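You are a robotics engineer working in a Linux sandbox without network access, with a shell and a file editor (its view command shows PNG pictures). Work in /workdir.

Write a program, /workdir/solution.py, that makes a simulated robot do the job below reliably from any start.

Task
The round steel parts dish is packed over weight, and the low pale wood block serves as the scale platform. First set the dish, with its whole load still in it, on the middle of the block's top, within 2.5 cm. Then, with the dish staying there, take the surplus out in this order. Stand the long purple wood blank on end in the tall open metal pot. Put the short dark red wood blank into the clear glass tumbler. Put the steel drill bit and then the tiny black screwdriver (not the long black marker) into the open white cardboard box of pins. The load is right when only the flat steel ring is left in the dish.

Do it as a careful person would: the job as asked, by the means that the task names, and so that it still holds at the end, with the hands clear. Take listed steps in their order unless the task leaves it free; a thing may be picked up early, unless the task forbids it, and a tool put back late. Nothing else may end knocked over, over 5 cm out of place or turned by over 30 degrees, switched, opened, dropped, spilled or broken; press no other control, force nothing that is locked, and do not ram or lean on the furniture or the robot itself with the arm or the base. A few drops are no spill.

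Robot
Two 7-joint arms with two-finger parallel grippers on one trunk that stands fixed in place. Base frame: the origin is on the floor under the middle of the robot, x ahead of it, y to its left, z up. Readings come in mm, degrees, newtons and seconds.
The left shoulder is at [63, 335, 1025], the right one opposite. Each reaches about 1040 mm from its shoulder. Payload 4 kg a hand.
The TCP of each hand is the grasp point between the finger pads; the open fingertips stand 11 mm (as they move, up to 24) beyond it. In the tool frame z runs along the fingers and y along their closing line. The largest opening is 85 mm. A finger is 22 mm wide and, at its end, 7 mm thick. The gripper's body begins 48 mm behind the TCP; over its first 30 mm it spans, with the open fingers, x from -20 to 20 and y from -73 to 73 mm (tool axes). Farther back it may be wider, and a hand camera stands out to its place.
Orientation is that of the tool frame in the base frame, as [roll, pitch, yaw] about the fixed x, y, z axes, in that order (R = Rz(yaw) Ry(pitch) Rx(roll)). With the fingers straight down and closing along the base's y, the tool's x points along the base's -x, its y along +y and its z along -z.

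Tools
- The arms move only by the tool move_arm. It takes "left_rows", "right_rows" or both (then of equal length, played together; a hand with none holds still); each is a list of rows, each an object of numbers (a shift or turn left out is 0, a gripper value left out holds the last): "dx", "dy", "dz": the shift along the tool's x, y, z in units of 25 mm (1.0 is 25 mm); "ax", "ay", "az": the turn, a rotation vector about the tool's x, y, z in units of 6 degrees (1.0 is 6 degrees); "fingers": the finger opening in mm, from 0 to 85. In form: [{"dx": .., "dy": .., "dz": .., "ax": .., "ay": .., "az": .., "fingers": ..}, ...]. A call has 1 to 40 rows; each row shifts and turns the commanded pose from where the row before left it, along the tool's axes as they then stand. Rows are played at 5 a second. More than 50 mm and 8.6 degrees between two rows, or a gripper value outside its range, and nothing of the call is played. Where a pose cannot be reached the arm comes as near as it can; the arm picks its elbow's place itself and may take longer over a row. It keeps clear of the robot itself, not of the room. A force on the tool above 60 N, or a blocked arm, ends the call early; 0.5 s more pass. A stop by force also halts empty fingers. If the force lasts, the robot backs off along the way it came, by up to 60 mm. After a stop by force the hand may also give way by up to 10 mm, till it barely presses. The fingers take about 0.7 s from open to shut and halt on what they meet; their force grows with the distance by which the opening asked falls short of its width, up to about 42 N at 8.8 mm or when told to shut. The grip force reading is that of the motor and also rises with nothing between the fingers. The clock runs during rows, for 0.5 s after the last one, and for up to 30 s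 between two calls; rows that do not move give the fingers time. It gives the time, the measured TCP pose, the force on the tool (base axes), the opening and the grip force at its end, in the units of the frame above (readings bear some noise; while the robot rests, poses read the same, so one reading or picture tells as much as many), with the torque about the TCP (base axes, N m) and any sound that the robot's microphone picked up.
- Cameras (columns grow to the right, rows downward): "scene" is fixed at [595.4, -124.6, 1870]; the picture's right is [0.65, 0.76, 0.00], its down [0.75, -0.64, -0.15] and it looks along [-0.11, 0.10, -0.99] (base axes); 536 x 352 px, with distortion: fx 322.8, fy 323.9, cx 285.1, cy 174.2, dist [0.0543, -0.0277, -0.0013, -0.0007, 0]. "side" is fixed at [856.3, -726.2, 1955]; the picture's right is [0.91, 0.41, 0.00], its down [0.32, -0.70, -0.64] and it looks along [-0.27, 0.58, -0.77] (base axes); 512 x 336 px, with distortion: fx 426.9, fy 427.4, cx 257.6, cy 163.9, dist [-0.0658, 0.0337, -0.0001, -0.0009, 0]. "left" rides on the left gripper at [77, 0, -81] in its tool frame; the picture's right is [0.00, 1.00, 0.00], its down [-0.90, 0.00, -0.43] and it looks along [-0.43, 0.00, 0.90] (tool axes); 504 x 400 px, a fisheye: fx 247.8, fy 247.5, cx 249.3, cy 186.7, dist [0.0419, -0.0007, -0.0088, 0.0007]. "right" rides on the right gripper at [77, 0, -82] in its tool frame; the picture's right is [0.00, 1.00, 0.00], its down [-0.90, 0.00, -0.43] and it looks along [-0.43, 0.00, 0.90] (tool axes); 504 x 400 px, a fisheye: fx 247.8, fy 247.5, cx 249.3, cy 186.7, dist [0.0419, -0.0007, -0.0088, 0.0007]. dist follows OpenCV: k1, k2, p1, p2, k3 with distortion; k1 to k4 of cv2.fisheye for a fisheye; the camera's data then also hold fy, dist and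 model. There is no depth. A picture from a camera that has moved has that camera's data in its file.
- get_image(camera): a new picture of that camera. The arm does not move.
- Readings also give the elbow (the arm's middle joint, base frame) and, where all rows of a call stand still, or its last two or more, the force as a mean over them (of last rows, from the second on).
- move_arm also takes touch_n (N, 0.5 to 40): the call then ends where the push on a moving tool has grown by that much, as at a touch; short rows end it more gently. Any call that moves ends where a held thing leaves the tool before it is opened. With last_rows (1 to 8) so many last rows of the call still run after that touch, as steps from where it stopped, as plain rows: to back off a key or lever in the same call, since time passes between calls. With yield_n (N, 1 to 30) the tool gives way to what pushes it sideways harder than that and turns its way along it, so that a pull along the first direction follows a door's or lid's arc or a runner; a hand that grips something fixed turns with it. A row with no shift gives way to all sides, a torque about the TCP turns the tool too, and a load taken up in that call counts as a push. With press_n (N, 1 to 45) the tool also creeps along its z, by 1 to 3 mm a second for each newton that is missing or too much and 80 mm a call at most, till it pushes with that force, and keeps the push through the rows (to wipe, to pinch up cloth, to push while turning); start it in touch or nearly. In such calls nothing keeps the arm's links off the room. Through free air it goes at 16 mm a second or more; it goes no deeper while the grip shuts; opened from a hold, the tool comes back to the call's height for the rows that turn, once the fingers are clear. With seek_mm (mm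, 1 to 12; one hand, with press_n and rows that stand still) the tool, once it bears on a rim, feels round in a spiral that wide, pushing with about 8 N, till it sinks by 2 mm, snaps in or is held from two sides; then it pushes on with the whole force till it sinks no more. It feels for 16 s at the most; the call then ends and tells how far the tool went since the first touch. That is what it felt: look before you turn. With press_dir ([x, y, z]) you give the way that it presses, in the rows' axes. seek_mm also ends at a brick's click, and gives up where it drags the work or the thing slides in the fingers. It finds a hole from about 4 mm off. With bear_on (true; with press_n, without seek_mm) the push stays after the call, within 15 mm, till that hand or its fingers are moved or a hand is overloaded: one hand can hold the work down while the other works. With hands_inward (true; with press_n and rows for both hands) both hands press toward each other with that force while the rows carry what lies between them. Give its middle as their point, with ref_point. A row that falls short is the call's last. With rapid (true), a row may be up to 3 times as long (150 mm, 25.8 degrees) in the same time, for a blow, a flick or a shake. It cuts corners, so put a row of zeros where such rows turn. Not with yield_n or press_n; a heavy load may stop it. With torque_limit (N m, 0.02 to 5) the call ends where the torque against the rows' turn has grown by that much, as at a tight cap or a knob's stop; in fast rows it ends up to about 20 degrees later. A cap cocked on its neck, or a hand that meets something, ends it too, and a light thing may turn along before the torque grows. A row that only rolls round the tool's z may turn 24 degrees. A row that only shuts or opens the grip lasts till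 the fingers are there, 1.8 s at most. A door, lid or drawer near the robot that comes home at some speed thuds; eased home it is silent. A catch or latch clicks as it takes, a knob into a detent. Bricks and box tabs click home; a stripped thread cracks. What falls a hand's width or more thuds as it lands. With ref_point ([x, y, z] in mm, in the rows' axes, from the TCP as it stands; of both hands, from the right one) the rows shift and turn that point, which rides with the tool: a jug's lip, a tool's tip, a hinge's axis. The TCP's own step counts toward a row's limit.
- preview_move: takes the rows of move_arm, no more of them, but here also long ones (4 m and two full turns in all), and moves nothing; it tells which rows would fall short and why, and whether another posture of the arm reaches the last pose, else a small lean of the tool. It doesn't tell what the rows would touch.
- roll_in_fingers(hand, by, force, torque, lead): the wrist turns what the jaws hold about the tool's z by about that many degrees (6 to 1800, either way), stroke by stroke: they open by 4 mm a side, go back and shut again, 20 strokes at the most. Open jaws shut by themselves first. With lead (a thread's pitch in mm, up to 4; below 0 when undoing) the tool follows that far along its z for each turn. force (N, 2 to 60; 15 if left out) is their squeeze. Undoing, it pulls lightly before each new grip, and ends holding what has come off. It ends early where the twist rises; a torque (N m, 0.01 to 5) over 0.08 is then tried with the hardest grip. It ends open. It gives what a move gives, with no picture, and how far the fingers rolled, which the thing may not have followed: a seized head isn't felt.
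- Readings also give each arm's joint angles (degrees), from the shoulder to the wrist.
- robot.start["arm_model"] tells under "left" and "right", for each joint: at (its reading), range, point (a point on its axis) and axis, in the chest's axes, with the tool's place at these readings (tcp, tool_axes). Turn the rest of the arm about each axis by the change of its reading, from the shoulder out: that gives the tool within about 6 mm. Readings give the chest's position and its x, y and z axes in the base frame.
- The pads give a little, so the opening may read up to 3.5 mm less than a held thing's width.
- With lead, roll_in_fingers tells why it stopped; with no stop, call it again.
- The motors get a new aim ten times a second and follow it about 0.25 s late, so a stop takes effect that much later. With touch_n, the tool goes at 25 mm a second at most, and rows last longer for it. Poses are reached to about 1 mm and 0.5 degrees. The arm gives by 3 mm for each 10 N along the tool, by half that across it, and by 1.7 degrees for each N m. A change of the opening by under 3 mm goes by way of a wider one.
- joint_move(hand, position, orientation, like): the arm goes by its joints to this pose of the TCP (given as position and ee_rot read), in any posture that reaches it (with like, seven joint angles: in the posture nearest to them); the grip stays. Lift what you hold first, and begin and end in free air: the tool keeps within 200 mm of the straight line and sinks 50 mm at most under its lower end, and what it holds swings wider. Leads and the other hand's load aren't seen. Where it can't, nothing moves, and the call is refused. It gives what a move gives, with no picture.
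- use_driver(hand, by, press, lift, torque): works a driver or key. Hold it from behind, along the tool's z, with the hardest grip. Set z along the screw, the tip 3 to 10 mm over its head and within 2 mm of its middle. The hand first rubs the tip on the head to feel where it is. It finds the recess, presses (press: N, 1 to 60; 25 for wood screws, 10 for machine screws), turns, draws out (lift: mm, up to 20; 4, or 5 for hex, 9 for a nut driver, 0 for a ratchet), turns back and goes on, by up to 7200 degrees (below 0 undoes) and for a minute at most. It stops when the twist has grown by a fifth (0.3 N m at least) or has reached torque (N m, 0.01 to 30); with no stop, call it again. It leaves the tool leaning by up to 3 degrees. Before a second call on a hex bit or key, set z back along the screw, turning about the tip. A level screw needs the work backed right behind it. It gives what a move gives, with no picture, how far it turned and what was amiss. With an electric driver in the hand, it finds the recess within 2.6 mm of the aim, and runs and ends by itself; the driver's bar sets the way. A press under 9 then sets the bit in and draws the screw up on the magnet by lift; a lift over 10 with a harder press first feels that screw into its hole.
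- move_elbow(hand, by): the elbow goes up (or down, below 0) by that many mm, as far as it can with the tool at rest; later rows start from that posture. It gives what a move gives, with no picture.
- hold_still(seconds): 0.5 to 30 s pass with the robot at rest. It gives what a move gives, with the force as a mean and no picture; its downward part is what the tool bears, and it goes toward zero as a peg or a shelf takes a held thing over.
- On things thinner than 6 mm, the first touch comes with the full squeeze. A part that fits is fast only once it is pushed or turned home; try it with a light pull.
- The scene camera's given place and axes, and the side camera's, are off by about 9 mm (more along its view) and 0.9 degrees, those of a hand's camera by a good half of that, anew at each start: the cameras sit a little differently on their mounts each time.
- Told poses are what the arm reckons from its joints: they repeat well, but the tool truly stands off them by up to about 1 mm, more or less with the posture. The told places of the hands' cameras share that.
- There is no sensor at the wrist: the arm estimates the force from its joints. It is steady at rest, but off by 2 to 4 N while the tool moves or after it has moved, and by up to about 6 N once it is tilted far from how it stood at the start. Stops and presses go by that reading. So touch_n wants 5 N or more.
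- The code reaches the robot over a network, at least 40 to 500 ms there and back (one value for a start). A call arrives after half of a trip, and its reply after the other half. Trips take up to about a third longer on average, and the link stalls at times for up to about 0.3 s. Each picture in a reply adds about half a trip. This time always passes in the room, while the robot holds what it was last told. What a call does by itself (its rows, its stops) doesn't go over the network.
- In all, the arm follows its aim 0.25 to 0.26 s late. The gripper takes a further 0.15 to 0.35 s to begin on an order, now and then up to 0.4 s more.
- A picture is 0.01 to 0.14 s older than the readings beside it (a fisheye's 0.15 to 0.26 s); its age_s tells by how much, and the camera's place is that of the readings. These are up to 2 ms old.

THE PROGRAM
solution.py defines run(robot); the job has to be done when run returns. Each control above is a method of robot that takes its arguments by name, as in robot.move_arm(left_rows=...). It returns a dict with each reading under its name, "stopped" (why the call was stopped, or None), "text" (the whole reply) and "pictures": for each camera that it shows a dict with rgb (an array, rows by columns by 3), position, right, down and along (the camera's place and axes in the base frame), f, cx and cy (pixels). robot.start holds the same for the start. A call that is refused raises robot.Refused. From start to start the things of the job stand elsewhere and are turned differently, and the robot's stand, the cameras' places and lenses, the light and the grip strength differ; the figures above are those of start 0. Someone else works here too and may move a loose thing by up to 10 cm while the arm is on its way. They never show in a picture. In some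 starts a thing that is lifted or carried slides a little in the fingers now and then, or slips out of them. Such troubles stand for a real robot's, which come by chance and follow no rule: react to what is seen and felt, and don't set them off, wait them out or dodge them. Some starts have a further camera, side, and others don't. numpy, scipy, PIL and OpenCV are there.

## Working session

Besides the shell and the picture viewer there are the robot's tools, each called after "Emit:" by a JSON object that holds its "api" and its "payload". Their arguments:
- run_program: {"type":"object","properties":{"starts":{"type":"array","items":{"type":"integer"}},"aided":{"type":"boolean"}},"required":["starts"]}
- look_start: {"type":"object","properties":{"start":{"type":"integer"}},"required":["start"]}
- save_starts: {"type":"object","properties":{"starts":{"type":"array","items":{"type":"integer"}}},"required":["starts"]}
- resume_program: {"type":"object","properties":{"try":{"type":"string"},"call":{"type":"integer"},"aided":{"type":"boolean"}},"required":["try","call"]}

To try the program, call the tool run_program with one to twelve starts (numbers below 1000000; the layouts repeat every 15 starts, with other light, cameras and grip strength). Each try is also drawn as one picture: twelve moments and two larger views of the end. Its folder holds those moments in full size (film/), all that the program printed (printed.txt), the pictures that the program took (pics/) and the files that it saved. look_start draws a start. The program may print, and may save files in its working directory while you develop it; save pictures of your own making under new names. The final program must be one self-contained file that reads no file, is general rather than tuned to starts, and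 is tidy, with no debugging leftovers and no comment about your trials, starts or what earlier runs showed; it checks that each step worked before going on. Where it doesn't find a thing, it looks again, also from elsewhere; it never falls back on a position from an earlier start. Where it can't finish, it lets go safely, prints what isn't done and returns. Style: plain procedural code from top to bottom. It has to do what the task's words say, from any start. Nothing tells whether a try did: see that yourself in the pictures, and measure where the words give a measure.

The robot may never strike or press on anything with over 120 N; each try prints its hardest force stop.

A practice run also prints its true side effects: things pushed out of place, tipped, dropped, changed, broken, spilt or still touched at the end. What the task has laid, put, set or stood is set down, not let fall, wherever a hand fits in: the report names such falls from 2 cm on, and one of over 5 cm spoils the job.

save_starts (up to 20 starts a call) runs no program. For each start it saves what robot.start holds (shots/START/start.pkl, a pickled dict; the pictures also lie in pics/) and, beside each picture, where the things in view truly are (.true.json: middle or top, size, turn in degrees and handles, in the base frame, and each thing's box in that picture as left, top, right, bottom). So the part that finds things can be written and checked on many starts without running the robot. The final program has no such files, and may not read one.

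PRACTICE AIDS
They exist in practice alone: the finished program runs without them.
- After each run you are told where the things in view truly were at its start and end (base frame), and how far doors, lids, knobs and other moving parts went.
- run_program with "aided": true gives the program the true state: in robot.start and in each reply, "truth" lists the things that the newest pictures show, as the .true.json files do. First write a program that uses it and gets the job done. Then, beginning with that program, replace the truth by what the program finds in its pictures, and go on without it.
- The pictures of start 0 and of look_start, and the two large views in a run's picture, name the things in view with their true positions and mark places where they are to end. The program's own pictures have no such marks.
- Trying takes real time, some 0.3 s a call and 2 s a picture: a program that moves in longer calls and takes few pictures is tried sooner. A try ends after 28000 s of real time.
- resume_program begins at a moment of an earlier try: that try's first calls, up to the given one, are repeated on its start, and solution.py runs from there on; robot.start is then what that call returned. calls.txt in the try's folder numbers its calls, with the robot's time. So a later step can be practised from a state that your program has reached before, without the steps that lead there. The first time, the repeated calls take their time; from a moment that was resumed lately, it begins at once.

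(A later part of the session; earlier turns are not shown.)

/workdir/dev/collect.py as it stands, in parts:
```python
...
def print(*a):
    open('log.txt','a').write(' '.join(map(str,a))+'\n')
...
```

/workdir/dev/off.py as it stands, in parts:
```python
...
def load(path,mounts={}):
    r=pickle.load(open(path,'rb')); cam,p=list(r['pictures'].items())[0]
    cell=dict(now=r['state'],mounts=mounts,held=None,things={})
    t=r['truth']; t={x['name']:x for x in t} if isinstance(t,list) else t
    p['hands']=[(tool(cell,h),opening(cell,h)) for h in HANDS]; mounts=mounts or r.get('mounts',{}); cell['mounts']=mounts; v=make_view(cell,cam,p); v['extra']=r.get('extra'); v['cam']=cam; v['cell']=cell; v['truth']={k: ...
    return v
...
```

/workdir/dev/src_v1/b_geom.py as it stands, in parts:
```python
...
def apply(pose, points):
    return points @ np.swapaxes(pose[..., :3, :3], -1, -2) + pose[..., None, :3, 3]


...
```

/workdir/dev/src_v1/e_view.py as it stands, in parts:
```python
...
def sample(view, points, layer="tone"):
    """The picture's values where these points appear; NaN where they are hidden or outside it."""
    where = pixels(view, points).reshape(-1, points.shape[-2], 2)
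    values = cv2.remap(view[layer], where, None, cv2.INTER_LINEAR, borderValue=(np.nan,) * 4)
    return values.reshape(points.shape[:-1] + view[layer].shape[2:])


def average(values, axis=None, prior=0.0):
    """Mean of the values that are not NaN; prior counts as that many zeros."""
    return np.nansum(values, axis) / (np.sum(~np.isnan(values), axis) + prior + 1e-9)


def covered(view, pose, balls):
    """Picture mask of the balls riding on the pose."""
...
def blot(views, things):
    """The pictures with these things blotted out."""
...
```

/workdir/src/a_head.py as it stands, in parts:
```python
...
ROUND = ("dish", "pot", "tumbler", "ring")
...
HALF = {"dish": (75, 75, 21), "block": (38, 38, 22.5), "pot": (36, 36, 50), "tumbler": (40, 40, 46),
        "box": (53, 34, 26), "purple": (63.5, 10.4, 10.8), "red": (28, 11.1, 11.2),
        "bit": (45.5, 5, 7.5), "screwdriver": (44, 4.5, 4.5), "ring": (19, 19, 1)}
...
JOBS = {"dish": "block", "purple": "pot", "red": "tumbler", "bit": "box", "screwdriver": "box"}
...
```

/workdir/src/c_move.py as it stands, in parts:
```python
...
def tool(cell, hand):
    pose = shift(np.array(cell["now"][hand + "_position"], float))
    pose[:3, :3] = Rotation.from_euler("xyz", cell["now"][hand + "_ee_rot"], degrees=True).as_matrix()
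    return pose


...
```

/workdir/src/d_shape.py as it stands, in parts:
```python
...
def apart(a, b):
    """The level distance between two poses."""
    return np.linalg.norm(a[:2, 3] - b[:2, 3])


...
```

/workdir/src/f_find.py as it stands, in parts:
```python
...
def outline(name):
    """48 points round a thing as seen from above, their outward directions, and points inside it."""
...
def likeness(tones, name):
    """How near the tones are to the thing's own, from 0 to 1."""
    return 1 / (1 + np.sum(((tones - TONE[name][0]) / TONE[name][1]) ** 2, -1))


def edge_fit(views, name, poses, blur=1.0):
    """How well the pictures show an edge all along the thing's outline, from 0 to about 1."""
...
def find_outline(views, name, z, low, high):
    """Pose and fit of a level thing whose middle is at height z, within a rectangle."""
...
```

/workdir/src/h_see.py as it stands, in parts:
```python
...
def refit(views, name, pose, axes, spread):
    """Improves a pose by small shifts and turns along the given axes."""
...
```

```bash
cd /workdir && cat src/i_job.py; cat dev/build.sh dev/wrap.py dev/off.py dev/ev.sh; ls dev runs | head -150
```

```text
# ---------------------------------------------------------------- picking up and setting down

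def holding(cell):
    """Whether the held thing is still between the fingers."""
    low, high = HELD[cell["held"]]
    return low < opening(cell, cell["busy"]) < high


def note_release(cell):
    """Notes that the held thing has left the hand, and where."""
    things, name = cell["things"], cell["held"]
    carry = tool(cell, cell["busy"]) @ cell["hold"] @ np.linalg.inv(things[name])
    for part in [name] + (contents(things, name) if name == "dish" else []):
        things[part] = carry @ things[part]
    cell["held"] = None


def lower(cell, goal):
    """Moves gently to the goal until something is touched; gives the distance that is left."""
    hand = cell["busy"]
    follow(cell, hand, line(tool(cell, hand), goal, 5), touch=8)
    return np.linalg.norm(place_of(goal) - place_of(tool(cell, hand)))


def let_go(cell):
    hand, name = cell["busy"], cell["held"]
    note_release(cell)
    set_fingers(cell, hand, RELEASE[name])
    now = tool(cell, hand)
    follow(cell, hand, line(now, shift((-now[:3, 2] if name == "dish" else UP) * 65) @ now, 13))


def pick(cell, name):
    """Grips and lifts a thing that has just been seen; gives the plan, or None if that did not work."""
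    things = cell["things"]
    plan = best_dish_transfer(cell) if name == "dish" else best_transfer(cell, things, name)
    if plan["cost"] == np.inf:
        return None
    hand, grip, seen = plan["hand"], plan["grip"], things[name]
    back = -grip[:3, 2] if name == "dish" else UP
    onward = line(raised(grip, 90), raised(plan["release"], 60), 40) if name == "dish" else [raised(grip, 60)]
    if not travel(cell, hand, shift(back * 55) @ grip, [grip, *onward], plan["width"]):
        cell["failed grips"].append(grip)
        return None
    act(cell, "hold_still", seconds=0.5)
    views = [look(cell, hand)]
    for thing in ["dish"] * is_in(things, name, "dish") + [name] * (name != "dish"):
        pose, fit = refit(views, thing, things[thing], things[thing], (1.5, 1.5, 0, 0, 0, 0) if thing == "dish" else (0.3, 2, 0, 0, 0, 1.5))
        if fit < STILL_THERE[thing]:
            cell["failed grips"].append(grip)
            return None
    things[name], grip = pose, pose @ np.linalg.inv(seen) @ grip
    follow(cell, hand, line(tool(cell, hand), shift(back * 35) @ grip, 10))
    if lower(cell, grip) < (2 if name in RODS else 5):
        set_fingers(cell, hand, 0)
        cell["held"], cell["hold"] = name, np.linalg.inv(tool(cell, hand)) @ pose
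        if holding(cell):
            follow(cell, hand, sweep(tool(cell, hand), raised(grip, 45), UP, 0, 9))
            return plan
        cell["held"] = None
        set_fingers(cell, hand, plan["width"])
    cell["failed grips"].append(grip)
    follow(cell, hand, line(tool(cell, hand), shift(back * 55) @ grip, 15))
    return None


def see_hold(cell, views):
    """Corrects how the held thing sits in the fingers, and gives the pictures with it blotted out."""
    name, now = cell["held"], tool(cell, cell["busy"])
    pose, _ = refit(views, name, now @ cell["hold"], now @ shift(vec(z=15)), (3, 0.5, 2, 2 * (name == "dish"), 4, 0))
    cell["hold"] = np.linalg.inv(now) @ pose
    return blot(views, {name: pose})


def put(cell, plan):
    """Takes the held thing to its place and lets go of it there, if that can be done."""
    things, name, hand, release = cell["things"], cell["held"], plan["hand"], plan["release"]
    goal = JOBS[name]
    for _ in range(5):
        views = inspect(cell, goal, turn=release) if holding(cell) else []
        if not (views and holding(cell) and relocate(cell, see_hold(cell, views), goal)):
            continue
        release, cost = best_release(cell, things, hand, name, cell["hold"], plan["yaw"], release)
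        if cost == np.inf:
            return
        above = raised(release, things[goal][2, 3] + HALF[goal][2] + 25 - lowest(release, tool_balls(cell, hand)))
        if not travel(cell, hand, above, [release]):
            continue
        act(cell, "hold_still", seconds=0.5)
        meant = place_of(release @ cell["hold"])
        if not holding(cell) or has_moved(cell, see_hold(cell, [look(cell, hand)]), goal):
            continue
        if np.linalg.norm(place_of(release @ cell["hold"]) - meant) > 6:
            continue
        left = lower(cell, shift(-2 * UP) @ release)
        if left < 14 and holding(cell):
            return let_go(cell)
        follow(cell, hand, line(tool(cell, hand), above, 15))


def put_back(cell, pose):
    """Sets the held thing down where it came from, or else on whatever is below it."""
    hand, release = cell["busy"], pose @ np.linalg.inv(cell["hold"])
    if not travel(cell, hand, raised(release, 45), [release]):
        release = shift(UP * (BENCH - lowest(tool(cell, hand), tool_balls(cell, hand)))) @ tool(cell, hand)
    lower(cell, release)
    let_go(cell)


# ---------------------------------------------------------------- the job

def dish_is_placed(cell):
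    things = cell["things"]
    return things["dish"][2, 3] > floor_of("block", things["block"]) + 10 and apart(things["dish"], things["block"]) < 18


def has_arrived(cell, name):
    """Looks whether a thing that has left the hand is in its place."""
    things, goal = cell["things"], JOBS[name]
    if name == "dish":
        views = look_for(cell, "dish")
        return bool(views) and dish_is_placed(cell) and not has_moved(cell, blot(views, {name: things[name]}), goal)
    released = things.pop(name)
    views = look_for(cell, goal)
    things[name] = released
    if name in RODS or not views:
        return bool(views) and is_in(things, name, goal)
    spot, z = things[goal][:2, 3], things[goal][2, 3] + HALF[goal][2] + 10 if name == "purple" else floor_of(goal, things[goal]) + 15
    return len(colour_patch(views, name, z, spot - 28, spot + 28)) > 50


def do_step(cell, name):
    """Brings one thing to its place, trying again from wherever it lies."""
    cell["failed grips"], misses = [], 0
    for _ in range(8):
        if not find(cell, name):
            misses += 1
            if misses == 3:
                break
            continue
        origin = cell["things"][name]
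        plan = pick(cell, name)
        if plan is None:
            continue
        cell["sides used"] = []
        put(cell, plan)
        if cell["held"] and holding(cell):
            put_back(cell, origin)
            look_for(cell, JOBS[name])
            continue
        if cell["held"]:
            note_release(cell)
        cell["sides used"] = []
        if has_arrived(cell, name):
            cell["sides used"] = []
            return True
        cell["lost"].append(name)
    return False


def find_uprights(cell):
    for _ in range(3):
        views = survey(cell)
        if all([name in cell["things"] or locate(cell, views, name, *BENCH_AREA) for name in UPRIGHTS]):
            return True
    return False


def last_look(cell):
    """What is amiss with the dish and its load."""
    views = look_for(cell, "dish", 2)
    if not views:
        return ["the dish was not seen at the end"]
    left = read_dish(cell, views, LOAD)
    faults = [f"the {name} part seems to be in the dish still" for name in left if name != "ring"]
    faults += ["the ring was not seen in the dish"] * ("ring" not in left)
    return faults + ["the dish is not on the middle of the block"] * (not dish_is_placed(cell))


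def run(robot):
    cell = {"robot": robot, "now": dict(robot.start), "arms": robot.start["arm_model"], "mounts": {}, "things": {},
            "busy": None, "held": None, "hold": None, "done": [], "lost": [], "failed grips": [], "sides used": [], "surveys": 0}
    unwind_wrists(cell)
    if find_uprights(cell):
        for name in JOBS:
            if not do_step(cell, name):
                break
            cell["done"].append(name)
    faults = [f"{name} to {goal}" for name, goal in JOBS.items() if name not in cell["done"]] or last_look(cell)
    park(cell, cell["busy"])
    print("Not done: " + "; ".join(faults) if faults else "Done: only the ring is left in the dish on the block.")
#!/bin/sh
# usage: build.sh final | build.sh CHEAT SAVE
cd /workdir
if [ "$1" = final ]; then cat src/*.py > solution.py; else (cat src/*.py; echo "CHEAT=$1; SAVE=$2"; cat dev/wrap.py) > solution.py; fi
python3 -c "exec(open('solution.py').read())"; wc -l solution.py


# ======== development logging ========
import pickle, time, traceback
_N={'dish':'steel parts dish','block':'low wood block','purple':'purple wood blank','red':'red hardwood blank','pot':'tin pot','tumbler':'tumbler','bit':'20 mm Forstner bit','box':'box of panel pins','screwdriver':'mini screwdriver','ring':'opener plate'}
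_S=dict(truth={},n=0,cell=None,calls=0,where=[],rel={})
np.set_printoptions(precision=1,suppress=True,linewidth=200)
def L(*a):
    t=_S['cell']['now']['t'] if _S['cell'] else 0
    open('log.txt','a').write(f"{t:6.1f} c{_S['calls']} "+' '.join(map(str,a))+'\n')
def _true(name):
    t=_S['truth'].get(_N[name]); return None if t is None else np.array(t['centre'],float)
def _watch(cell,r,what):
    carried=[cell['held']] if cell['held'] else []
    if 'dish' in carried: carried+=list(LOAD)
    for t in r.get('truth',[]):
        if 'centre' not in t: continue
        old=_S['truth'].get(t['name'])
        if old and np.linalg.norm(np.subtract(old['centre'],t['centre']))>3 and t['name'] not in [_N[n] for n in carried]:
            L('MOVED',t['name'],old['centre'],old.get('yaw'),'->',t['centre'],t.get('yaw'),t.get('tilt'),'during',what,_S['where'][-2:],'tcp',cell['busy'] and place_of(tool(cell,cell['busy'])))
        _S['truth'][t['name']]=t
    for h,n in [(cell['busy'],cell['held'])]*bool(cell['held']):
        if any(t['name']==_N[n] for t in r.get('truth',[])):
            rel=(np.linalg.inv(tool(cell,h))@np.r_[_true(n),1])[:3]; old=_S['rel'].get(n)
            if old is None or np.linalg.norm(old-rel)>2.5: L('INHAND',n,rel,'tilt',_S['truth'][_N[n]]['tilt'],'w',opening(cell,h),_S['where'][-2:]); _S['rel'][n]=rel
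_act=act
def act(cell,control,**k):
    _S['cell']=cell; r=_act(cell,control,**k); _S['calls']+=1
    if control=='preview_move': return r
    if r.get('stopped'): L('STOP',control,r['stopped'],[np.array(cell['now'][h+'_force']) for h in HANDS if h==cell['busy']])
    for line_ in r.get('text','').split('\n'):
        if 'sound' in line_.lower() or 'heard' in line_.lower(): L('SOUND',line_[:200])
    _watch(cell,r,control)
    if control=='get_image':
        _S['n']+=1
        if SAVE: pickle.dump(dict(pictures=r['pictures'],truth=dict(_S['truth']),mounts=cell['mounts'],extra=dict(things=dict(cell['things']),held={cell['busy']:(cell['held'],cell['hold'])} if cell['held'] else {},done=list(cell['done']),where=list(_S['where'])),state={a:b for a,b in cell['now'].items() if a not in('pictures','truth','text')}),open(f"v{_S['n']:02d}.pkl",'wb'))
    return r
def _wrap(fn,show):
    f=globals()[fn]
    def g(*a,**k):
        _S['where'].append(fn+''.join(':'+x for x in a if isinstance(x,str)))
        try: r=f(*a,**k)
        finally: _S['where'].pop()
        s=show(r,*a,**k)
        if s is not None: L(fn,s)
        return r
    globals()[fn]=g
def _err(name,pose):
    t=_true(name); return f"{name} at {place_of(pose).round()} yaw {heading(pose[:3,0]):.0f} pitch {np.degrees(np.arcsin(np.clip(pose[2,0],-1,1))):.0f}"+('' if t is None else f" err {place_of(pose)-t}")
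_wrap('find_outline',lambda r,v,n,*a,**k:f"v{_S['n']} {_err(n,r[0])} fit {r[1]:.2f}")
_wrap('find_blank',lambda r,v,n,*a,**k:f"v{_S['n']} {_err(n,r[0])} fit {r[1]:.2f}")
_wrap('refit',lambda r,v,n,p,*a,**k:f"v{_S['n']} {_err(n,r[0])} fit {r[1]:.2f} by {place_of(r[0])-place_of(p)} {turn_between(p,r[0])}")
_wrap('travel',lambda r,c,h,g,*a,**k:None if r else f"FAILED {h} {place_of(g)} {np.array(c['now'][h+'_joint angles'])} want {posture(c,h,g)}")
_wrap('swing',lambda r,c,h,g:f"{h} {place_of(g)} {_S['where']}")
_wrap('lower',lambda r,c,g:f"left {r:.1f} force {np.array(c['now'][c['busy']+'_force'])} w {opening(c,c['busy'])}")
_wrap('set_fingers',lambda r,c,h,w:f"{w} -> {opening(c,h)}")
_tl=lambda q:round(float(np.degrees(np.arccos(-q[2,2]))))
_wrap('pick',lambda r,c,n:f"{n} "+('NONE' if r is None else f"{r['hand']} cost {r['cost']:.1f} w{r['width']} tilt {_tl(r['grip'])}>{_tl(r['release'])} yaw {r['yaw']}"))
_wrap('put',lambda r,c,p:f"held {c['held']} w {opening(c,c['busy'])}")
_wrap('put_back',lambda r,c,p:"!!")
_wrap('has_arrived',lambda r,c,n:f"{n} {r} true {_true(n)} tilt {_S['truth'].get(_N[n],{}).get('tilt')} goal {_true(JOBS[n])}")
_wrap('has_moved',lambda r,c,v,n:f"{n} !!" if r else None)
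_wrap('find',lambda r,c,n:None if r else f"{n} NOT FOUND !!")
_wrap('survey',lambda r,c:f"{c['surveys']}")
_wrap('colour_patch',lambda r,v,n,*a:f"{n} {len(r)}" if 'has_arrived' in _S['where'][-1] else None)
_wrap('last_look',lambda r,c:f"{r}")
_wrap('inspect',lambda r,*a,**k:None)
_wrap('do_step',lambda r,c,n:f"{n} {r} =========")
_run=run
def run(robot):
    try: _run(robot)
    except Exception: L(traceback.format_exc()); print('CRASH')
    L('END')
import pickle,glob,sys,time,numpy as np,cv2,os,warnings
for f in sorted(glob.glob('/workdir/src/*.py')): exec(compile(open(f).read(),f,'exec'))
NAMES={'dish':'steel parts dish','block':'low wood block','purple':'purple wood blank','red':'red hardwood blank','pot':'tin pot','tumbler':'tumbler','bit':'20 mm Forstner bit','box':'box of panel pins','screwdriver':'mini screwdriver'}
RUNS=sorted(glob.glob('/workdir/runs/00[67]_*'))
def load(path,mounts={}):
    r=pickle.load(open(path,'rb')); cam,p=list(r['pictures'].items())[0]
    cell=dict(now=r['state'],mounts=mounts,held=None,things={})
    t=r['truth']; t={x['name']:x for x in t} if isinstance(t,list) else t
    p['hands']=[(tool(cell,h),opening(cell,h)) for h in HANDS]; mounts=mounts or r.get('mounts',{}); cell['mounts']=mounts; v=make_view(cell,cam,p); v['extra']=r.get('extra'); v['cam']=cam; v['cell']=cell; v['truth']={k:t[n] for k,n in NAMES.items() if n in t}
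    return v
def sheet(ims,cols,out):
    h=max(i.shape[0] for i in ims); w=max(i.shape[1] for i in ims)
    ims=[np.pad(i,((0,h-i.shape[0]),(0,w-i.shape[1]),(0,0))) for i in ims]
    while len(ims)%cols: ims.append(ims[0]*0)
    cv2.imwrite(out,np.vstack([np.hstack(ims[i:i+cols]) for i in range(0,len(ims),cols)])[...,::-1])
np.set_printoptions(precision=2,suppress=True,linewidth=200)
#!/bin/sh
# ev.sh pattern runs...
p="$1"; shift
for r in "$@"; do echo "== $r"; grep -E "$p" $r/log.txt | sed -e 's/the force on the tool changed by as much as was asked.*got/TOUCH/; s/move_arm stopped in//; s/  */ /g' | cut -c1-${W:-170}; done
dev:
build.sh
cal0.npy
cam.py
collect.py
dump.py
ev.sh
idx.py
index.pkl
lib0.py
mont.py
off.py
p1.py
p10.py
p11.py
p12.py
p2.py
p3.py
p4.py
p5.py
p6.py
p7.py
p8.py
p9.py
q1.py
q10.py
q2.py
q3.py
q4.py
q5.py
q6.py
q7.py
q8.py
q9.py
sheet.py
sheet2.py
src_v1
t1.py
t2.py
t3.py
t4.py
t5.py
t6.py
truecal.pkl
wrap.py

runs:
002_start0
003_start0
004_start0
005_start0
006_start16
006_start17
006_start18
006_start19
006_start20
006_start21
007_start22
007_start23
007_start24
007_start25
007_start26
007_start27
007_start28
007_start29
007_start30
008_start0
009_start31
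009_start32
009_start33
009_start34
009_start35
009_start36
009_start37
009_start38
009_start39
009_start40
009_start41
009_start43
010_start44
010_start45
010_start46
010_start47
010_start48
010_start49
```

```bash
cd /workdir && W=200 dev/ev.sh '.' runs/010_start45 | tail -50; cat dev/q10.py; cat dev/idx.py; cat dev/q7.py
```

```text
 106.3 c62 refit v13 dish at [ 527. -184. 966.] yaw 0 pitch 0 fit 0.55 by [-2.2 -0.3 0. ] [0. 0. 0.]
 106.3 c62 refit v13 purple at [ 529. -185. 983.] yaw 87 pitch -3 fit 0.77 by [-1.1 -0.1 0. ] [ 0. 0. -0.4]
 110.2 c64 lower left 0.5 force [-0.2 0.8 0.5] w 38.4
 112.0 c65 set_fingers 0 -> 20.8
 114.1 c66 pick purple right cost 1.6 w38 tilt 27>60 yaw None
 120.7 c70 refit v14 purple at [ 555. -83. 1122.] yaw 65 pitch -90 fit 0.62 by [ 0.6 -2.4 -0.6] [-0. 0. -0.]
 120.7 c70 find_outline v14 pot at [663. -72. 950.] yaw 0 pitch 0 fit 0.26
 125.5 c74 refit v15 purple at [ 664. -72. 1090.] yaw 137 pitch -88 fit 0.66 by [ 0.1 -0.1 0.3] [ 0. -2.1 0. ]
 125.5 c74 find_outline v15 pot at [ 549. -197. 950.] yaw 0 pitch 0 fit 0.13
 132.1 c75 lower left 2.0 force [-1.8 -1.4 4.4] w 20.8
 133.6 c76 set_fingers 34 -> 33.9
 135.3 c77 put held None w 33.9
 142.1 c81 find_outline v16 pot at [ 782. -189. 950.] yaw 0 pitch 0 fit 0.25
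 142.1 c81 colour_patch purple 0
 142.1 c81 has_arrived purple False true None tilt None goal None
 150.2 c89 find_blank v18 purple at [712. -94. 925.] yaw -152 pitch 4 fit 0.24
 159.6 c97 find_outline v20 dish at [ 528. -184. 966.] yaw 0 pitch 0 fit 0.45
 159.6 c97 find_blank v20 purple at [0. 0. 0.] yaw 0 pitch 0 fit 0.00
 159.6 c97 find_blank v20 red at [ 558. -179. 973.] yaw 84 pitch -5 fit 0.80
 159.6 c97 find_outline v20 bit at [ 521. -205. 966.] yaw -34 pitch 0 fit 0.24
 159.6 c97 find_outline v20 screwdriver at [ 529. -148. 964.] yaw -1 pitch 0 fit 0.32
 159.6 c97 find_outline v20 screwdriver at [ 529. -148. 964.] yaw -1 pitch 0 fit 0.32
 159.6 c97 find_outline v20 bit at [ 521. -205. 966.] yaw -34 pitch 0 fit 0.24
 189.5 c117 survey 2
 189.5 c117 find_blank v24 purple at [0. 0. 0.] yaw 0 pitch 0 fit 0.00
 189.5 c117 find purple NOT FOUND !!
 199.3 c125 find_blank v26 purple at [680. -31. 926.] yaw 65 pitch 7 fit 0.24
 208.8 c133 find_outline v28 dish at [ 529. -183. 966.] yaw 0 pitch 0 fit 0.43
 208.8 c133 find_blank v28 purple at [0. 0. 0.] yaw 0 pitch 0 fit 0.00
 208.8 c133 find_blank v28 red at [ 560. -178. 970.] yaw 86 pitch -0 fit 0.71
 208.8 c133 find_outline v28 bit at [ 523. -205. 966.] yaw -35 pitch 0 fit 0.27
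 208.8 c133 find_outline v28 screwdriver at [ 531. -148. 964.] yaw -2 pitch 0 fit 0.27
 208.8 c133 find_outline v28 bit at [ 523. -205. 966.] yaw -35 pitch 0 fit 0.27
 208.8 c133 find_outline v28 screwdriver at [ 531. -148. 964.] yaw -2 pitch 0 fit 0.27
 240.3 c153 survey 3
 240.3 c153 find_blank v32 purple at [0. 0. 0.] yaw 0 pitch 0 fit 0.00
 240.3 c153 find purple NOT FOUND !!
 249.1 c161 find_blank v34 purple at [692. -38. 927.] yaw 145 pitch 2 fit 0.30
 258.2 c169 find_outline v36 dish at [ 528. -184. 966.] yaw 0 pitch 0 fit 0.43
 258.2 c169 find_blank v36 purple at [0. 0. 0.] yaw 0 pitch 0 fit 0.00
 258.2 c169 find_blank v36 red at [ 560. -177. 971.] yaw 86 pitch 1 fit 0.89
 258.2 c169 find_outline v36 bit at [ 522. -205. 966.] yaw -35 pitch 0 fit 0.28
 258.2 c169 find_outline v36 screwdriver at [ 530. -147. 964.] yaw -1 pitch 0 fit 0.26
 258.2 c169 find_outline v36 bit at [ 522. -205. 966.] yaw -35 pitch 0 fit 0.28
 258.2 c169 find_outline v36 screwdriver at [ 530. -147. 964.] yaw -1 pitch 0 fit 0.26
 288.7 c189 survey 4
 288.7 c189 find_blank v40 purple at [0. 0. 0.] yaw 0 pitch 0 fit 0.00
 288.7 c189 find purple NOT FOUND !!
 288.7 c189 do_step purple False =========
 293.3 c191 END
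exec(open('/workdir/dev/off.py').read())
ix=pickle.load(open('/workdir/dev/index.pkl','rb'))
rng=np.random.default_rng(1)
if sys.argv[1]=='w':
    out={}
    for e in ix:
        for h,n in e['held'].items():
            st=pickle.load(open(e['path'],'rb'))['state']
            out.setdefault((n,e['run'][-2:]),[]).append(f"{st[h+'_gripper_width']}")
            out[(n,e['run'][-2:])][0]=out[(n,e['run'][-2:])][0].split('N')[-1] if False else out[(n,e['run'][-2:])][0]
            F=st[h+'_grasp_force']; out.setdefault(('F',e['run'][-2:]),[]).append(F)
    for n in JOBS: print(n,' | '.join(r+': '+' '.join(v) for (m,r),v in out.items() if m==n))
    print('F',[(r,round(np.mean(v))) for (m,r),v in out.items() if m=='F'])
else:
  for goal in sys.argv[1].split(','):
    R={}
    for e in ix:
        w=e['where']
        if not w: continue
        step=w[0].split(':')[-1]
        if JOBS.get(step)!=goal or step=='dish' and not e['held']: continue
        kind='above' if w[-1].startswith('put') else 'side' if e['held'] else 'after' if w[-1].endswith(goal) else None
        if not kind: continue
        v=load(e['path']); X=v['extra']; P=X['things'][goal].copy()
        if goal in v['truth']: P[:2,3]=v['truth'][goal]['centre'][:2]
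        if e['run']=='010_start45' and X['things'][goal][0,3]>700: continue
        vs=[v]
        for h,(n,hold) in X['held'].items(): vs=blot(vs,{n:tool(v['cell'],h)@hold})
        sp=(3,3,0,0,0,2*(goal not in ROUND))
        Q=shift(vec(*rng.normal(0,2.5,2)))@P
        A,fit=refit(vs,goal,Q,Q,sp); r=R.setdefault(kind,dict(t=[],f=[],e=[],o=[])); r['t'].append(fit); r['e'].append(apart(A,P)); r['o'].append(outline_fit(vs,goal,A[None])[0])
        for k in range(2):
            a=rng.uniform(0,6.28); Q=shift(vec(np.cos(a),np.sin(a))*rng.uniform(20,100))@P
            r['f'].append(refit(vs,goal,Q,Q,sp)[1])
    for k,r in R.items(): print(goal,k,len(r['t']),'true',np.sort(r['t'])[:6],'med %.2f'%np.median(r['t']),'false',np.sort(r['f'])[::-1][:4],'err',np.sort(r['e'])[::-1][:4].round(),'outl',np.sort(r['o'])[:4],flush=True)
# index of saved views
import pickle,glob,os,sys
out=[]
for f in sorted(glob.glob('/workdir/runs/0*_start*/v[0-9][0-9]*.pkl')):
    if f.split('/')[-2][:3]<'008': continue
    r=pickle.load(open(f,'rb')); e=r['extra']
    out.append(dict(path=f,run=f.split('/')[-2],cam=list(r['pictures'])[0],where=e['where'],done=e['done'],held={h:n for h,(n,_) in e['held'].items()}))
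pickle.dump(out,open('/workdir/dev/index.pkl','wb')); print(len(out))
exec(open('/workdir/dev/off.py').read())
def surveys():
    for r in RUNS+sorted(glob.glob('/workdir/runs/009*')):
        fs=[f'{r}/{n}.pkl' for n in (('left1','left2','right1','right2') if r in RUNS else ('v01','v02','v03','v04'))]
        cache=f'{r}/mounts.pk'
        if not os.path.exists(cache):
            M={}
            for h,pair in (('left',fs[:2]),('right',fs[2:])):
                a,b=[load(f,{'x':0}) for f in pair]
                M[h]=mount_error(dict(b,grey=(a['grey']+b['grey'])/2),tool(b['cell'],h))
            pickle.dump(M,open(cache,'wb'))
        M=pickle.load(open(cache,'rb'))
        yield r,fs,M
if __name__=='__main__':
  for k,(r,fs,M) in enumerate(surveys()):
    if k%2!=int(sys.argv[1]): continue
    V=[load(f,M) for f in fs]; s=r[-2:]
    for name in sys.argv[2].split(','):
        c=np.array(V[-1]['truth'][name]['centre']); z=BENCH+HALF[name][2]
        T,q=find_outline(V,name,z,(400,-600),(1020,500))
        W=[dict(v,tone=v['tone'].copy()) for v in V]
        for w in W: w['tone'][covered(w,shift(c*1.),np.array([[0,0,HALF[name][2],HALF[name][0]*1.2]]))]=np.nan
        U,q2=find_outline(W,name,z,(400,-600),(1020,500))
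        tr=pickle.load(open(fs[-1],'rb'))['truth']; tr=tr.values() if isinstance(tr,dict) else tr
        near=min((np.linalg.norm(np.array(t['centre'][:2])-U[:2,3]),t['name']) for t in tr if 'centre' in t and t['centre'][2]<1100)
        s+=f" |{name[:3]} {np.linalg.norm(T[:2,3]-c[:2]):3.1f} {q:.2f}/{q2:.2f} {near[1][:8]} {near[0]:.0f}"
    print(s,flush=True)
```

```bash
cd /workdir && W=200 dev/ev.sh '.' runs/010_start47 | tail -90; ls runs/010_start47
```

```text
 179.3 c112 has_arrived red True true None tilt None goal None
 179.3 c112 do_step red True =========
 187.5 c120 find_outline v24 dish at [ 677. -199. 966.] yaw 0 pitch 0 fit 0.52
 187.5 c120 find_outline v24 bit at [ 670. -220. 966.] yaw -34 pitch 0 fit 0.23
 187.5 c120 find_outline v24 screwdriver at [ 679. -162. 964.] yaw 2 pitch 0 fit 0.25
 187.5 c120 find_outline v24 bit at [ 670. -220. 966.] yaw -34 pitch 0 fit 0.23
 187.5 c120 find_outline v24 screwdriver at [ 679. -162. 964.] yaw 2 pitch 0 fit 0.25
 195.3 c124 refit v25 dish at [ 676. -199. 966.] yaw 0 pitch 0 fit 0.50 by [-0.9 -0.4 0. ] [0. 0. 0.]
 195.3 c124 refit v25 bit at [ 669. -222. 966.] yaw -33 pitch 0 fit 0.17 by [-0.8 -1.7 -0. ] [0. 0. 1.2]
 199.0 c126 lower left 0.4 force [-0.4 2. -0.9] w 24.5
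 200.7 c127 set_fingers 0 -> 9.4
 202.9 c128 pick bit right cost 2.6 w24 tilt 15>3 yaw None
 207.9 c132 refit v26 bit at [ 450. -182. 1044.] yaw 4 pitch -13 fit 0.27 by [-0.3 0.4 0.2] [-0. 1.2 0. ]
 207.9 c132 find_outline v26 box at [472. -97. 926.] yaw 4 pitch 0 fit 0.14
 212.6 c136 refit v27 bit at [ 450. -21. 1044.] yaw 4 pitch -12 fit 0.29 by [-0.6 -0.1 -0.4] [ 0. -1.7 -0. ]
 212.6 c136 find_outline v27 box at [473. -98. 926.] yaw 5 pitch 0 fit 0.27
 216.8 c140 refit v28 bit at [480. -99. 992.] yaw 4 pitch -9 fit 0.23 by [7.2 0.2 1.5] [ 0. -2.9 -0. ]
 216.8 c140 find_outline v28 box at [439. -27. 926.] yaw 94 pitch 0 fit 0.09
 221.3 c144 refit v29 bit at [ 529. -183. 1045.] yaw 4 pitch -11 fit 0.31 by [-5.7 -0.3 -0.5] [-0. 1.5 0. ]
 221.3 c144 find_outline v29 box at [473. -98. 926.] yaw 4 pitch 0 fit 0.22
 225.7 c148 refit v30 bit at [480. -98. 990.] yaw 4 pitch -9 fit 0.22 by [ 6.7 0.6 -0.6] [ 0. -2.4 -0. ]
 225.7 c148 find_outline v30 box at [443. -27. 926.] yaw 94 pitch 0 fit 0.08
 229.5 c152 refit v31 bit at [ 446. -102. 997.] yaw 4 pitch -7 fit 0.20 by [-6.9 -0.4 0.9] [ 0. -2.7 -0. ]
 229.5 c152 find_outline v31 box at [473. -98. 926.] yaw 5 pitch 0 fit 0.18
 233.9 c156 refit v32 bit at [445. 18. 995.] yaw 4 pitch -9 fit 0.27 by [-1. 0. -2.1] [-0. 2.1 0. ]
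 233.9 c156 find_outline v32 box at [473. -99. 926.] yaw 5 pitch 0 fit 0.23
 238.3 c160 refit v33 bit at [482. -99. 989.] yaw 5 pitch -8 fit 0.22 by [ 9.1 0.8 -0.9] [ 0. -3.8 -0. ]
 238.3 c160 find_outline v33 box at [446. -28. 926.] yaw 99 pitch 0 fit 0.05
 238.3 c160 put held bit w 8.8
 242.7 c162 STOP row 16 (right hand): the held thing left the tool; the commanded pose is now the measured one [array([ 2.2, 1.4, -0.5])]
 242.7 c162 travel FAILED right [ 653.8 -209.7 1036. ] [ 21.7 39.6 19.8 51.6 -9. 85.3 -39.8] want (array([ 14.3, 38.9, 0. , 52.7, 4.5, 83.8, -48.2]), array(0.))
 245.8 c163 STOP row 12 (right hand): TOUCH [array([0.9, 0.6, 0.8])]
 245.8 c163 lower left 62.4 force [0.9 0.6 0.8] w 0.0
 247.3 c164 set_fingers 17 -> 16.8
 248.9 c165 put_back !!
 254.4 c169 find_outline v34 box at [473. -98. 926.] yaw 4 pitch 0 fit 0.25
 262.8 c177 find_outline v36 dish at [ 676. -200. 966.] yaw 0 pitch 0 fit 0.46
 262.8 c177 find_outline v36 bit at [ 658. -195. 966.] yaw -44 pitch 0 fit 0.19
 262.8 c177 find_outline v36 screwdriver at [ 679. -163. 964.] yaw -5 pitch 0 fit 0.24
 262.8 c177 find_outline v36 screwdriver at [ 679. -163. 964.] yaw -5 pitch 0 fit 0.24
 262.8 c177 find_outline v36 bit at [ 657. -195. 966.] yaw -44 pitch 0 fit 0.19
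 269.9 c181 refit v37 dish at [ 676. -199. 966.] yaw 0 pitch 0 fit 0.50 by [-0.4 0.2 0. ] [0. 0. 0.]
 269.9 c181 refit v37 bit at [ 657. -196. 966.] yaw -43 pitch 0 fit 0.17 by [-0.9 -0.6 0. ] [0. 0. 1.1]
 273.3 c183 lower left 0.6 force [1.4 1.8 0.1] w 24.5
 275.0 c184 set_fingers 0 -> 9.4
 277.0 c185 pick bit right cost 2.6 w24 tilt 15>3 yaw None
 282.2 c189 refit v38 bit at [ 447. -182. 1042.] yaw 4 pitch -11 fit 0.27 by [ 5.1 0.1 -2.6] [ 0. -1.3 0. ]
 282.2 c189 find_outline v38 box at [472. -98. 926.] yaw 4 pitch 0 fit 0.14
 286.8 c193 refit v39 bit at [ 446. -23. 1043.] yaw 4 pitch -11 fit 0.34 by [-0.1 -0.1 0.1] [-0. 0. -0.]
 286.8 c193 find_outline v39 box at [473. -98. 926.] yaw 4 pitch 0 fit 0.26
 291.0 c197 refit v40 bit at [481. -98. 992.] yaw 4 pitch -8 fit 0.21 by [8.3 0.8 1.2] [ 0. -4.2 0. ]
 291.0 c197 find_outline v40 box at [443. -25. 926.] yaw 91 pitch 0 fit 0.10
 295.5 c201 refit v41 bit at [ 525. -183. 1045.] yaw 4 pitch -11 fit 0.34 by [-7.5 -0.8 -0.4] [-0. 3.8 -0. ]
 295.5 c201 find_outline v41 box at [472. -98. 926.] yaw 3 pitch 0 fit 0.21
 299.9 c205 refit v42 bit at [473. -99. 991.] yaw 3 pitch -12 fit 0.31 by [0.5 0.1 0.4] [-0. 0.4 -0. ]
 299.9 c205 find_outline v42 box at [443. -28. 926.] yaw 98 pitch 0 fit 0.07
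 304.0 c206 lower left 1.2 force [0. 2.2 1.9] w 9.1
 305.5 c207 set_fingers 17 -> 17.1
 307.1 c208 put held None w 17.5
 311.6 c212 find_outline v43 box at [472. -97. 926.] yaw 4 pitch 0 fit 0.25
 311.6 c212 has_arrived bit True true None tilt None goal None
 311.6 c212 do_step bit True =========
 320.1 c220 find_outline v45 dish at [ 676. -200. 966.] yaw 0 pitch 0 fit 0.45
 320.1 c220 find_outline v45 screwdriver at [ 679. -164. 964.] yaw -5 pitch 0 fit 0.25
 325.9 c224 refit v46 dish at [ 676. -199. 966.] yaw 0 pitch 0 fit 0.50 by [0. 0.6 0. ] [0. 0. 0.]
 325.9 c224 refit v46 screwdriver at [ 679. -163. 964.] yaw -5 pitch 0 fit 0.40 by [-0.2 0.4 0. ] [0. 0. 0.1]
 329.4 c226 lower left 0.8 force [ 0.6 1.7 -0.2] w 16.8
 331.0 c227 set_fingers 0 -> 9.1
 333.1 c228 pick screwdriver right cost 5.8 w17 tilt 15>15 yaw None
 337.8 c232 refit v47 screwdriver at [ 480. -20. 1029.] yaw 4 pitch -3 fit 0.32 by [ 1.3 0.1 -1.4] [-0. 2.9 0. ]
 337.8 c232 find_outline v47 box at [472. -98. 926.] yaw 4 pitch 0 fit 0.28
 342.1 c236 refit v48 screwdriver at [469. -98. 980.] yaw 4 pitch -1 fit 0.17 by [-3.9 0.1 -1.9] [-0. 1.4 0. ]
 342.1 c236 find_outline v48 box at [ 479. -103. 926.] yaw 20 pitch 0 fit 0.09
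 346.1 c237 STOP row 14 (right hand): TOUCH [array([ 0.7, 0.7, -1.5])]
 346.1 c237 lower left 9.6 force [ 0.7 0.7 -1.5] w 9.1
 347.6 c238 set_fingers 17 -> 16.8
 349.2 c239 put held None w 16.8
 353.4 c243 find_outline v49 box at [473. -98. 926.] yaw 4 pitch 0 fit 0.24
 353.4 c243 has_arrived screwdriver True true None tilt None goal None
 353.4 c243 do_step screwdriver True =========
 362.0 c251 find_outline v51 dish at [ 676. -200. 966.] yaw 0 pitch 0 fit 0.45
 362.0 c251 find_blank v51 purple at [0. 0. 0.] yaw 0 pitch 0 fit 0.00
 362.0 c251 find_blank v51 red at [0. 0. 0.] yaw 0 pitch 0 fit 0.00
 362.0 c251 find_outline v51 bit at [ 675. -215. 966.] yaw 109 pitch 0 fit 0.10
 362.0 c251 find_outline v51 screwdriver at [ 627. -240. 964.] yaw -33 pitch 0 fit 0.07
 362.0 c251 find_outline v51 bit at [ 675. -215. 966.] yaw 109 pitch 0 fit 0.10
 362.0 c251 find_outline v51 screwdriver at [ 627. -240. 964.] yaw -33 pitch 0 fit 0.07
 362.0 c251 find_outline v51 ring at [ 681. -191. 960.] yaw 0 pitch 0 fit 0.15
 362.0 c251 last_look []
 368.1 c253 END
calls.txt
film
film.png
log.txt
pics
printed.txt
solution.py
v01.pkl
v02.pkl
v03.pkl
v04.pkl
v05.pkl
v06.pkl
v07.pkl
v08.pkl
v09.pkl
v10.pkl
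v11.pkl
v12.pkl
v13.pkl
v14.pkl
v15.pkl
v16.pkl
v17.pkl
v18.pkl
v19.pkl
v20.pkl
v21.pkl
v22.pkl
v23.pkl
v24.pkl
v25.pkl
v26.pkl
v27.pkl
v28.pkl
v29.pkl
v30.pkl
v31.pkl
v32.pkl
v33.pkl
v34.pkl
v35.pkl
v36.pkl
v37.pkl
v38.pkl
v39.pkl
v40.pkl
v41.pkl
v42.pkl
v43.pkl
v44.pkl
v45.pkl
v46.pkl
v47.pkl
v48.pkl
v49.pkl
v50.pkl
v51.pkl
```

```bash
cd /workdir && cat > dev/q11.py <<'EOF'
exec(open('/workdir/dev/off.py').read())
ix=pickle.load(open('/workdir/dev/index.pkl','rb'))
def feats(vs,name,P):
    edge,outward,inside=outline(name); poses=P[None]
    tones=np.array([sample(v,apply(poses,inside)) for v in vs])
    w=average(likeness(tones,name),(0,2),3)[0]
    walls=np.array([sample(v,apply(poses,edge+5*outward)) for v in vs])
    return [edge_fit(vs,name,poses)[0],w,average(np.clip(2*walls[...,0]+1.4,0,1),(0,2))[0],*np.nanmedian(tones.reshape(-1,3),0),np.mean(~np.isnan(tones[...,0]))]
out=[]
for goal in sys.argv[1].split(','):
    for e in ix:
        w=e['where']
        if not w: continue
        step=w[0].split(':')[-1]
        if JOBS.get(step)!=goal or step=='dish' and not e['held']: continue
        kind='above' if w[-1].startswith('put') else 'side' if e['held'] else 'after' if w[-1].endswith(goal) else None
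        if not kind: continue
        v=load(e['path']); X=v['extra']; P=X['things'][goal].copy()
        if goal in v['truth']: P[:2,3]=v['truth'][goal]['centre'][:2]
        if e['run']=='010_start45' and X['things'][goal][0,3]>700: continue
        vs=[v]
        for h,(n,hold) in X['held'].items(): vs=blot(vs,{n:tool(v['cell'],h)@hold})
        A,fit=refit(vs,goal,P,P,(3,3,0,0,0,2*(goal not in ROUND)))
        t=feats(vs,goal,A)
        B,fb=find_outline(vs,goal,P[2,3],P[:2,3]-120,P[:2,3]+120)
        W=[dict(x,tone=x['tone'].copy()) for x in vs]
        for x in W: x['tone'][covered(x,P,np.array([[0,0,HALF[goal][2],HALF[goal][0]*1.25]]))]=np.nan
        C,fc=find_outline(W,goal,P[2,3],P[:2,3]-120,P[:2,3]+120)
        out.append(dict(goal=goal,kind=kind,path=e['path'],t=t,wide=(apart(B,P),fb),f=feats(W,goal,C),fc=fc,C=C,P=A))
pickle.dump(out,open(f'/tmp/q11_{sys.argv[1][:3]}.pkl','wb'))
EOF
(python3 dev/q11.py pot,block 2>/dev/null & python3 dev/q11.py box,tumbler 2>/dev/null; wait)
cat > dev/q11s.py <<'EOF'
import pickle,numpy as np,glob
np.set_printoptions(precision=2,suppress=True,linewidth=200)
D=sum([pickle.load(open(f,'rb')) for f in glob.glob('/tmp/q11_*.pkl')],[])
for g in ('block','pot','tumbler','box'):
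  for k in ('side','after','above'):
    d=[x for x in D if x['goal']==g and x['kind']==k]
    if not d: continue
    T=np.array([x['t'] for x in d]); F=np.array([x['f'] for x in d]); fc=np.array([x['fc'] for x in d])
    print(g,k,len(d),'wide wrong',[(round(x['wide'][0]),round(float(x['wide'][1]),2)) for x in d if x['wide'][0]>8][:12])
    print('   true min',np.nanmin(T,0),'med',np.nanmedian(T,0),'max',np.nanmax(T,0))
    i=np.argsort(-fc)[:3]; print('   false',fc[i],F[i,:3].tolist() and F[i,:3].ravel(),'max edge',np.sort(F[:,0])[::-1][:3])
EOF
python3 dev/q11s.py
```

```text
block side 19 wide wrong []
   true min [ 0.38  0.58  0.69  0.04 -0.07 -0.18  0.96] med [ 0.45  0.79  0.85  0.3  -0.02 -0.15  1.  ] max [ 0.5   0.85  1.    0.42 -0.   -0.1   1.  ]
   false [0.09 0.06 0.06] [0.18 0.47 0.94 0.2  0.3  0.94 0.14 0.4  0.81] max edge [0.2 0.2 0.2]
block above 19 wide wrong [(122, 0.07), (98, 0.02), (168, 0.04), (166, 0.07), (131, 0.06), (99, 0.04), (73, 0.03), (120, 0.01), (78, 0.03), (112, 0.04), (139, 0.03), (128, 0.05)]
   true min [0.   0.   0.71  nan  nan  nan 0.  ] med [0.09 0.   0.9   nan  nan  nan 0.  ] max [0.12 0.   1.    nan  nan  nan 0.  ]
   false [0.08 0.07 0.07] [0.17 0.49 0.96 0.23 0.32 0.92 0.15 0.44 1.  ] max edge [0.51 0.23 0.21]
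pot side 18 wide wrong []
   true min [ 0.58  0.36  0.69 -1.42 -0.25 -0.39  1.  ] med [ 0.64  0.72  0.92 -0.93 -0.2  -0.34  1.  ] max [ 0.68  0.8   0.98 -0.72 -0.16 -0.29  1.  ]
   false [0.29 0.23 0.22] [0.4  0.72 0.41 0.37 0.62 0.45 0.34 0.65 0.58] max edge [0.4  0.37 0.34]
pot after 19 wide wrong [(167, 0.25)]
   true min [ 0.57  0.26  0.7  -1.16 -0.2  -0.56  1.  ] med [ 0.68  0.41  0.86 -0.95 -0.06 -0.4   1.  ] max [ 0.72  0.79  0.97 -0.72  0.1  -0.33  1.  ]
   false [0.25 0.25 0.21] [0.37 0.69 0.51 0.36 0.69 0.47 0.33 0.63 0.52] max edge [0.37 0.36 0.33]
pot above 16 wide wrong [(110, 0.02), (92, 0.21), (124, 0.01), (169, 0.13), (129, 0.01), (135, 0.08), (126, 0.02), (126, 0.02)]
   true min [ 0.11  0.23  0.32 -1.45 -0.22 -0.38  0.27] med [ 0.29  0.62  1.   -0.92 -0.2  -0.35  0.53] max [ 0.49  0.78  1.   -0.49  0.15 -0.3   0.88]
   false [0.2  0.14 0.13] [0.31 0.64 0.39 0.24 0.6  0.37 0.22 0.57 0.66] max edge [0.31 0.24 0.23]
tumbler side 12 wide wrong []
   true min [ 0.49  0.47  0.54 -0.35 -0.02 -0.08  1.  ] med [ 0.58  0.8   0.98 -0.06 -0.01 -0.05  1.  ] max [ 0.59  0.87  1.   -0.04 -0.   -0.04  1.  ]
   false [0.18 0.16 0.15] [0.21 0.86 0.82 0.2  0.8  0.8  0.18 0.83 0.79] max edge [0.23 0.22 0.22]
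tumbler after 12 wide wrong []
   true min [ 0.57  0.44  0.74 -0.31 -0.01 -0.11  1.  ] med [ 0.6   0.5   0.94 -0.27  0.   -0.08  1.  ] max [ 0.63  0.6   1.   -0.16  0.02 -0.03  1.  ]
   false [0.2  0.18 0.18] [0.24 0.8  0.86 0.22 0.82 0.88 0.22 0.8  0.89] max edge [0.24 0.24 0.22]
tumbler above 12 wide wrong [(77, 0.18), (133, 0.12), (75, 0.13)]
   true min [ 0.26  0.42  0.82 -0.2  -0.03 -0.12  0.23] med [ 0.42  0.67  0.97 -0.06 -0.02 -0.07  0.41] max [ 0.47  0.8   1.    0.08 -0.01 -0.05  0.56]
   false [0.17 0.17 0.16] [0.2  0.84 0.88 0.22 0.78 0.88 0.21 0.79 0.87] max edge [0.22 0.21 0.2 ]
box side 28 wide wrong []
   true min [ 0.45  0.41  0.31 -1.09 -0.2  -0.4   0.67] med [ 0.55  0.6   0.86 -0.64 -0.18 -0.36  1.  ] max [ 0.59  0.72  1.   -0.5  -0.13 -0.28  1.  ]
   false [0.1  0.1  0.08] [0.23 0.64 0.71 0.17 0.69 0.84 0.19 0.66 0.64] max edge [0.24 0.24 0.23]
box after 22 wide wrong []
   true min [ 0.49  0.49  0.51 -0.9  -0.2  -0.39  1.  ] med [ 0.55  0.59  0.78 -0.66 -0.18 -0.37  1.  ] max [ 0.59  0.68  0.89 -0.54 -0.16 -0.34  1.  ]
   false [0.1 0.1 0.1] [0.18 0.78 0.74 0.17 0.77 0.76 0.24 0.56 0.72] max edge [0.28 0.25 0.24]
box above 25 wide wrong [(125, 0.14), (10, 0.14), (125, 0.05), (130, 0.02), (79, 0.09), (77, 0.08), (76, 0.05), (78, 0.1), (75, 0.07), (8, 0.09), (127, 0.07), (88, 0.07)]
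   true min [ 0.26  0.42  0.64 -1.19 -0.21 -0.4   0.23] med [ 0.3   0.55  0.79 -0.75 -0.18 -0.37  0.46] max [ 0.48  0.63  0.93 -0.6  -0.16 -0.32  0.67]
   false [0.15 0.13 0.12] [0.26 0.71 0.8  0.22 0.69 0.83 0.22 0.72 0.77] max edge [0.36 0.26 0.23]/workdir/dev/q11s.py:10: RuntimeWarning: All-NaN slice encountered
  print('   true min',np.nanmin(T,0),'med',np.nanmedian(T,0),'max',np.nanmax(T,0))
```

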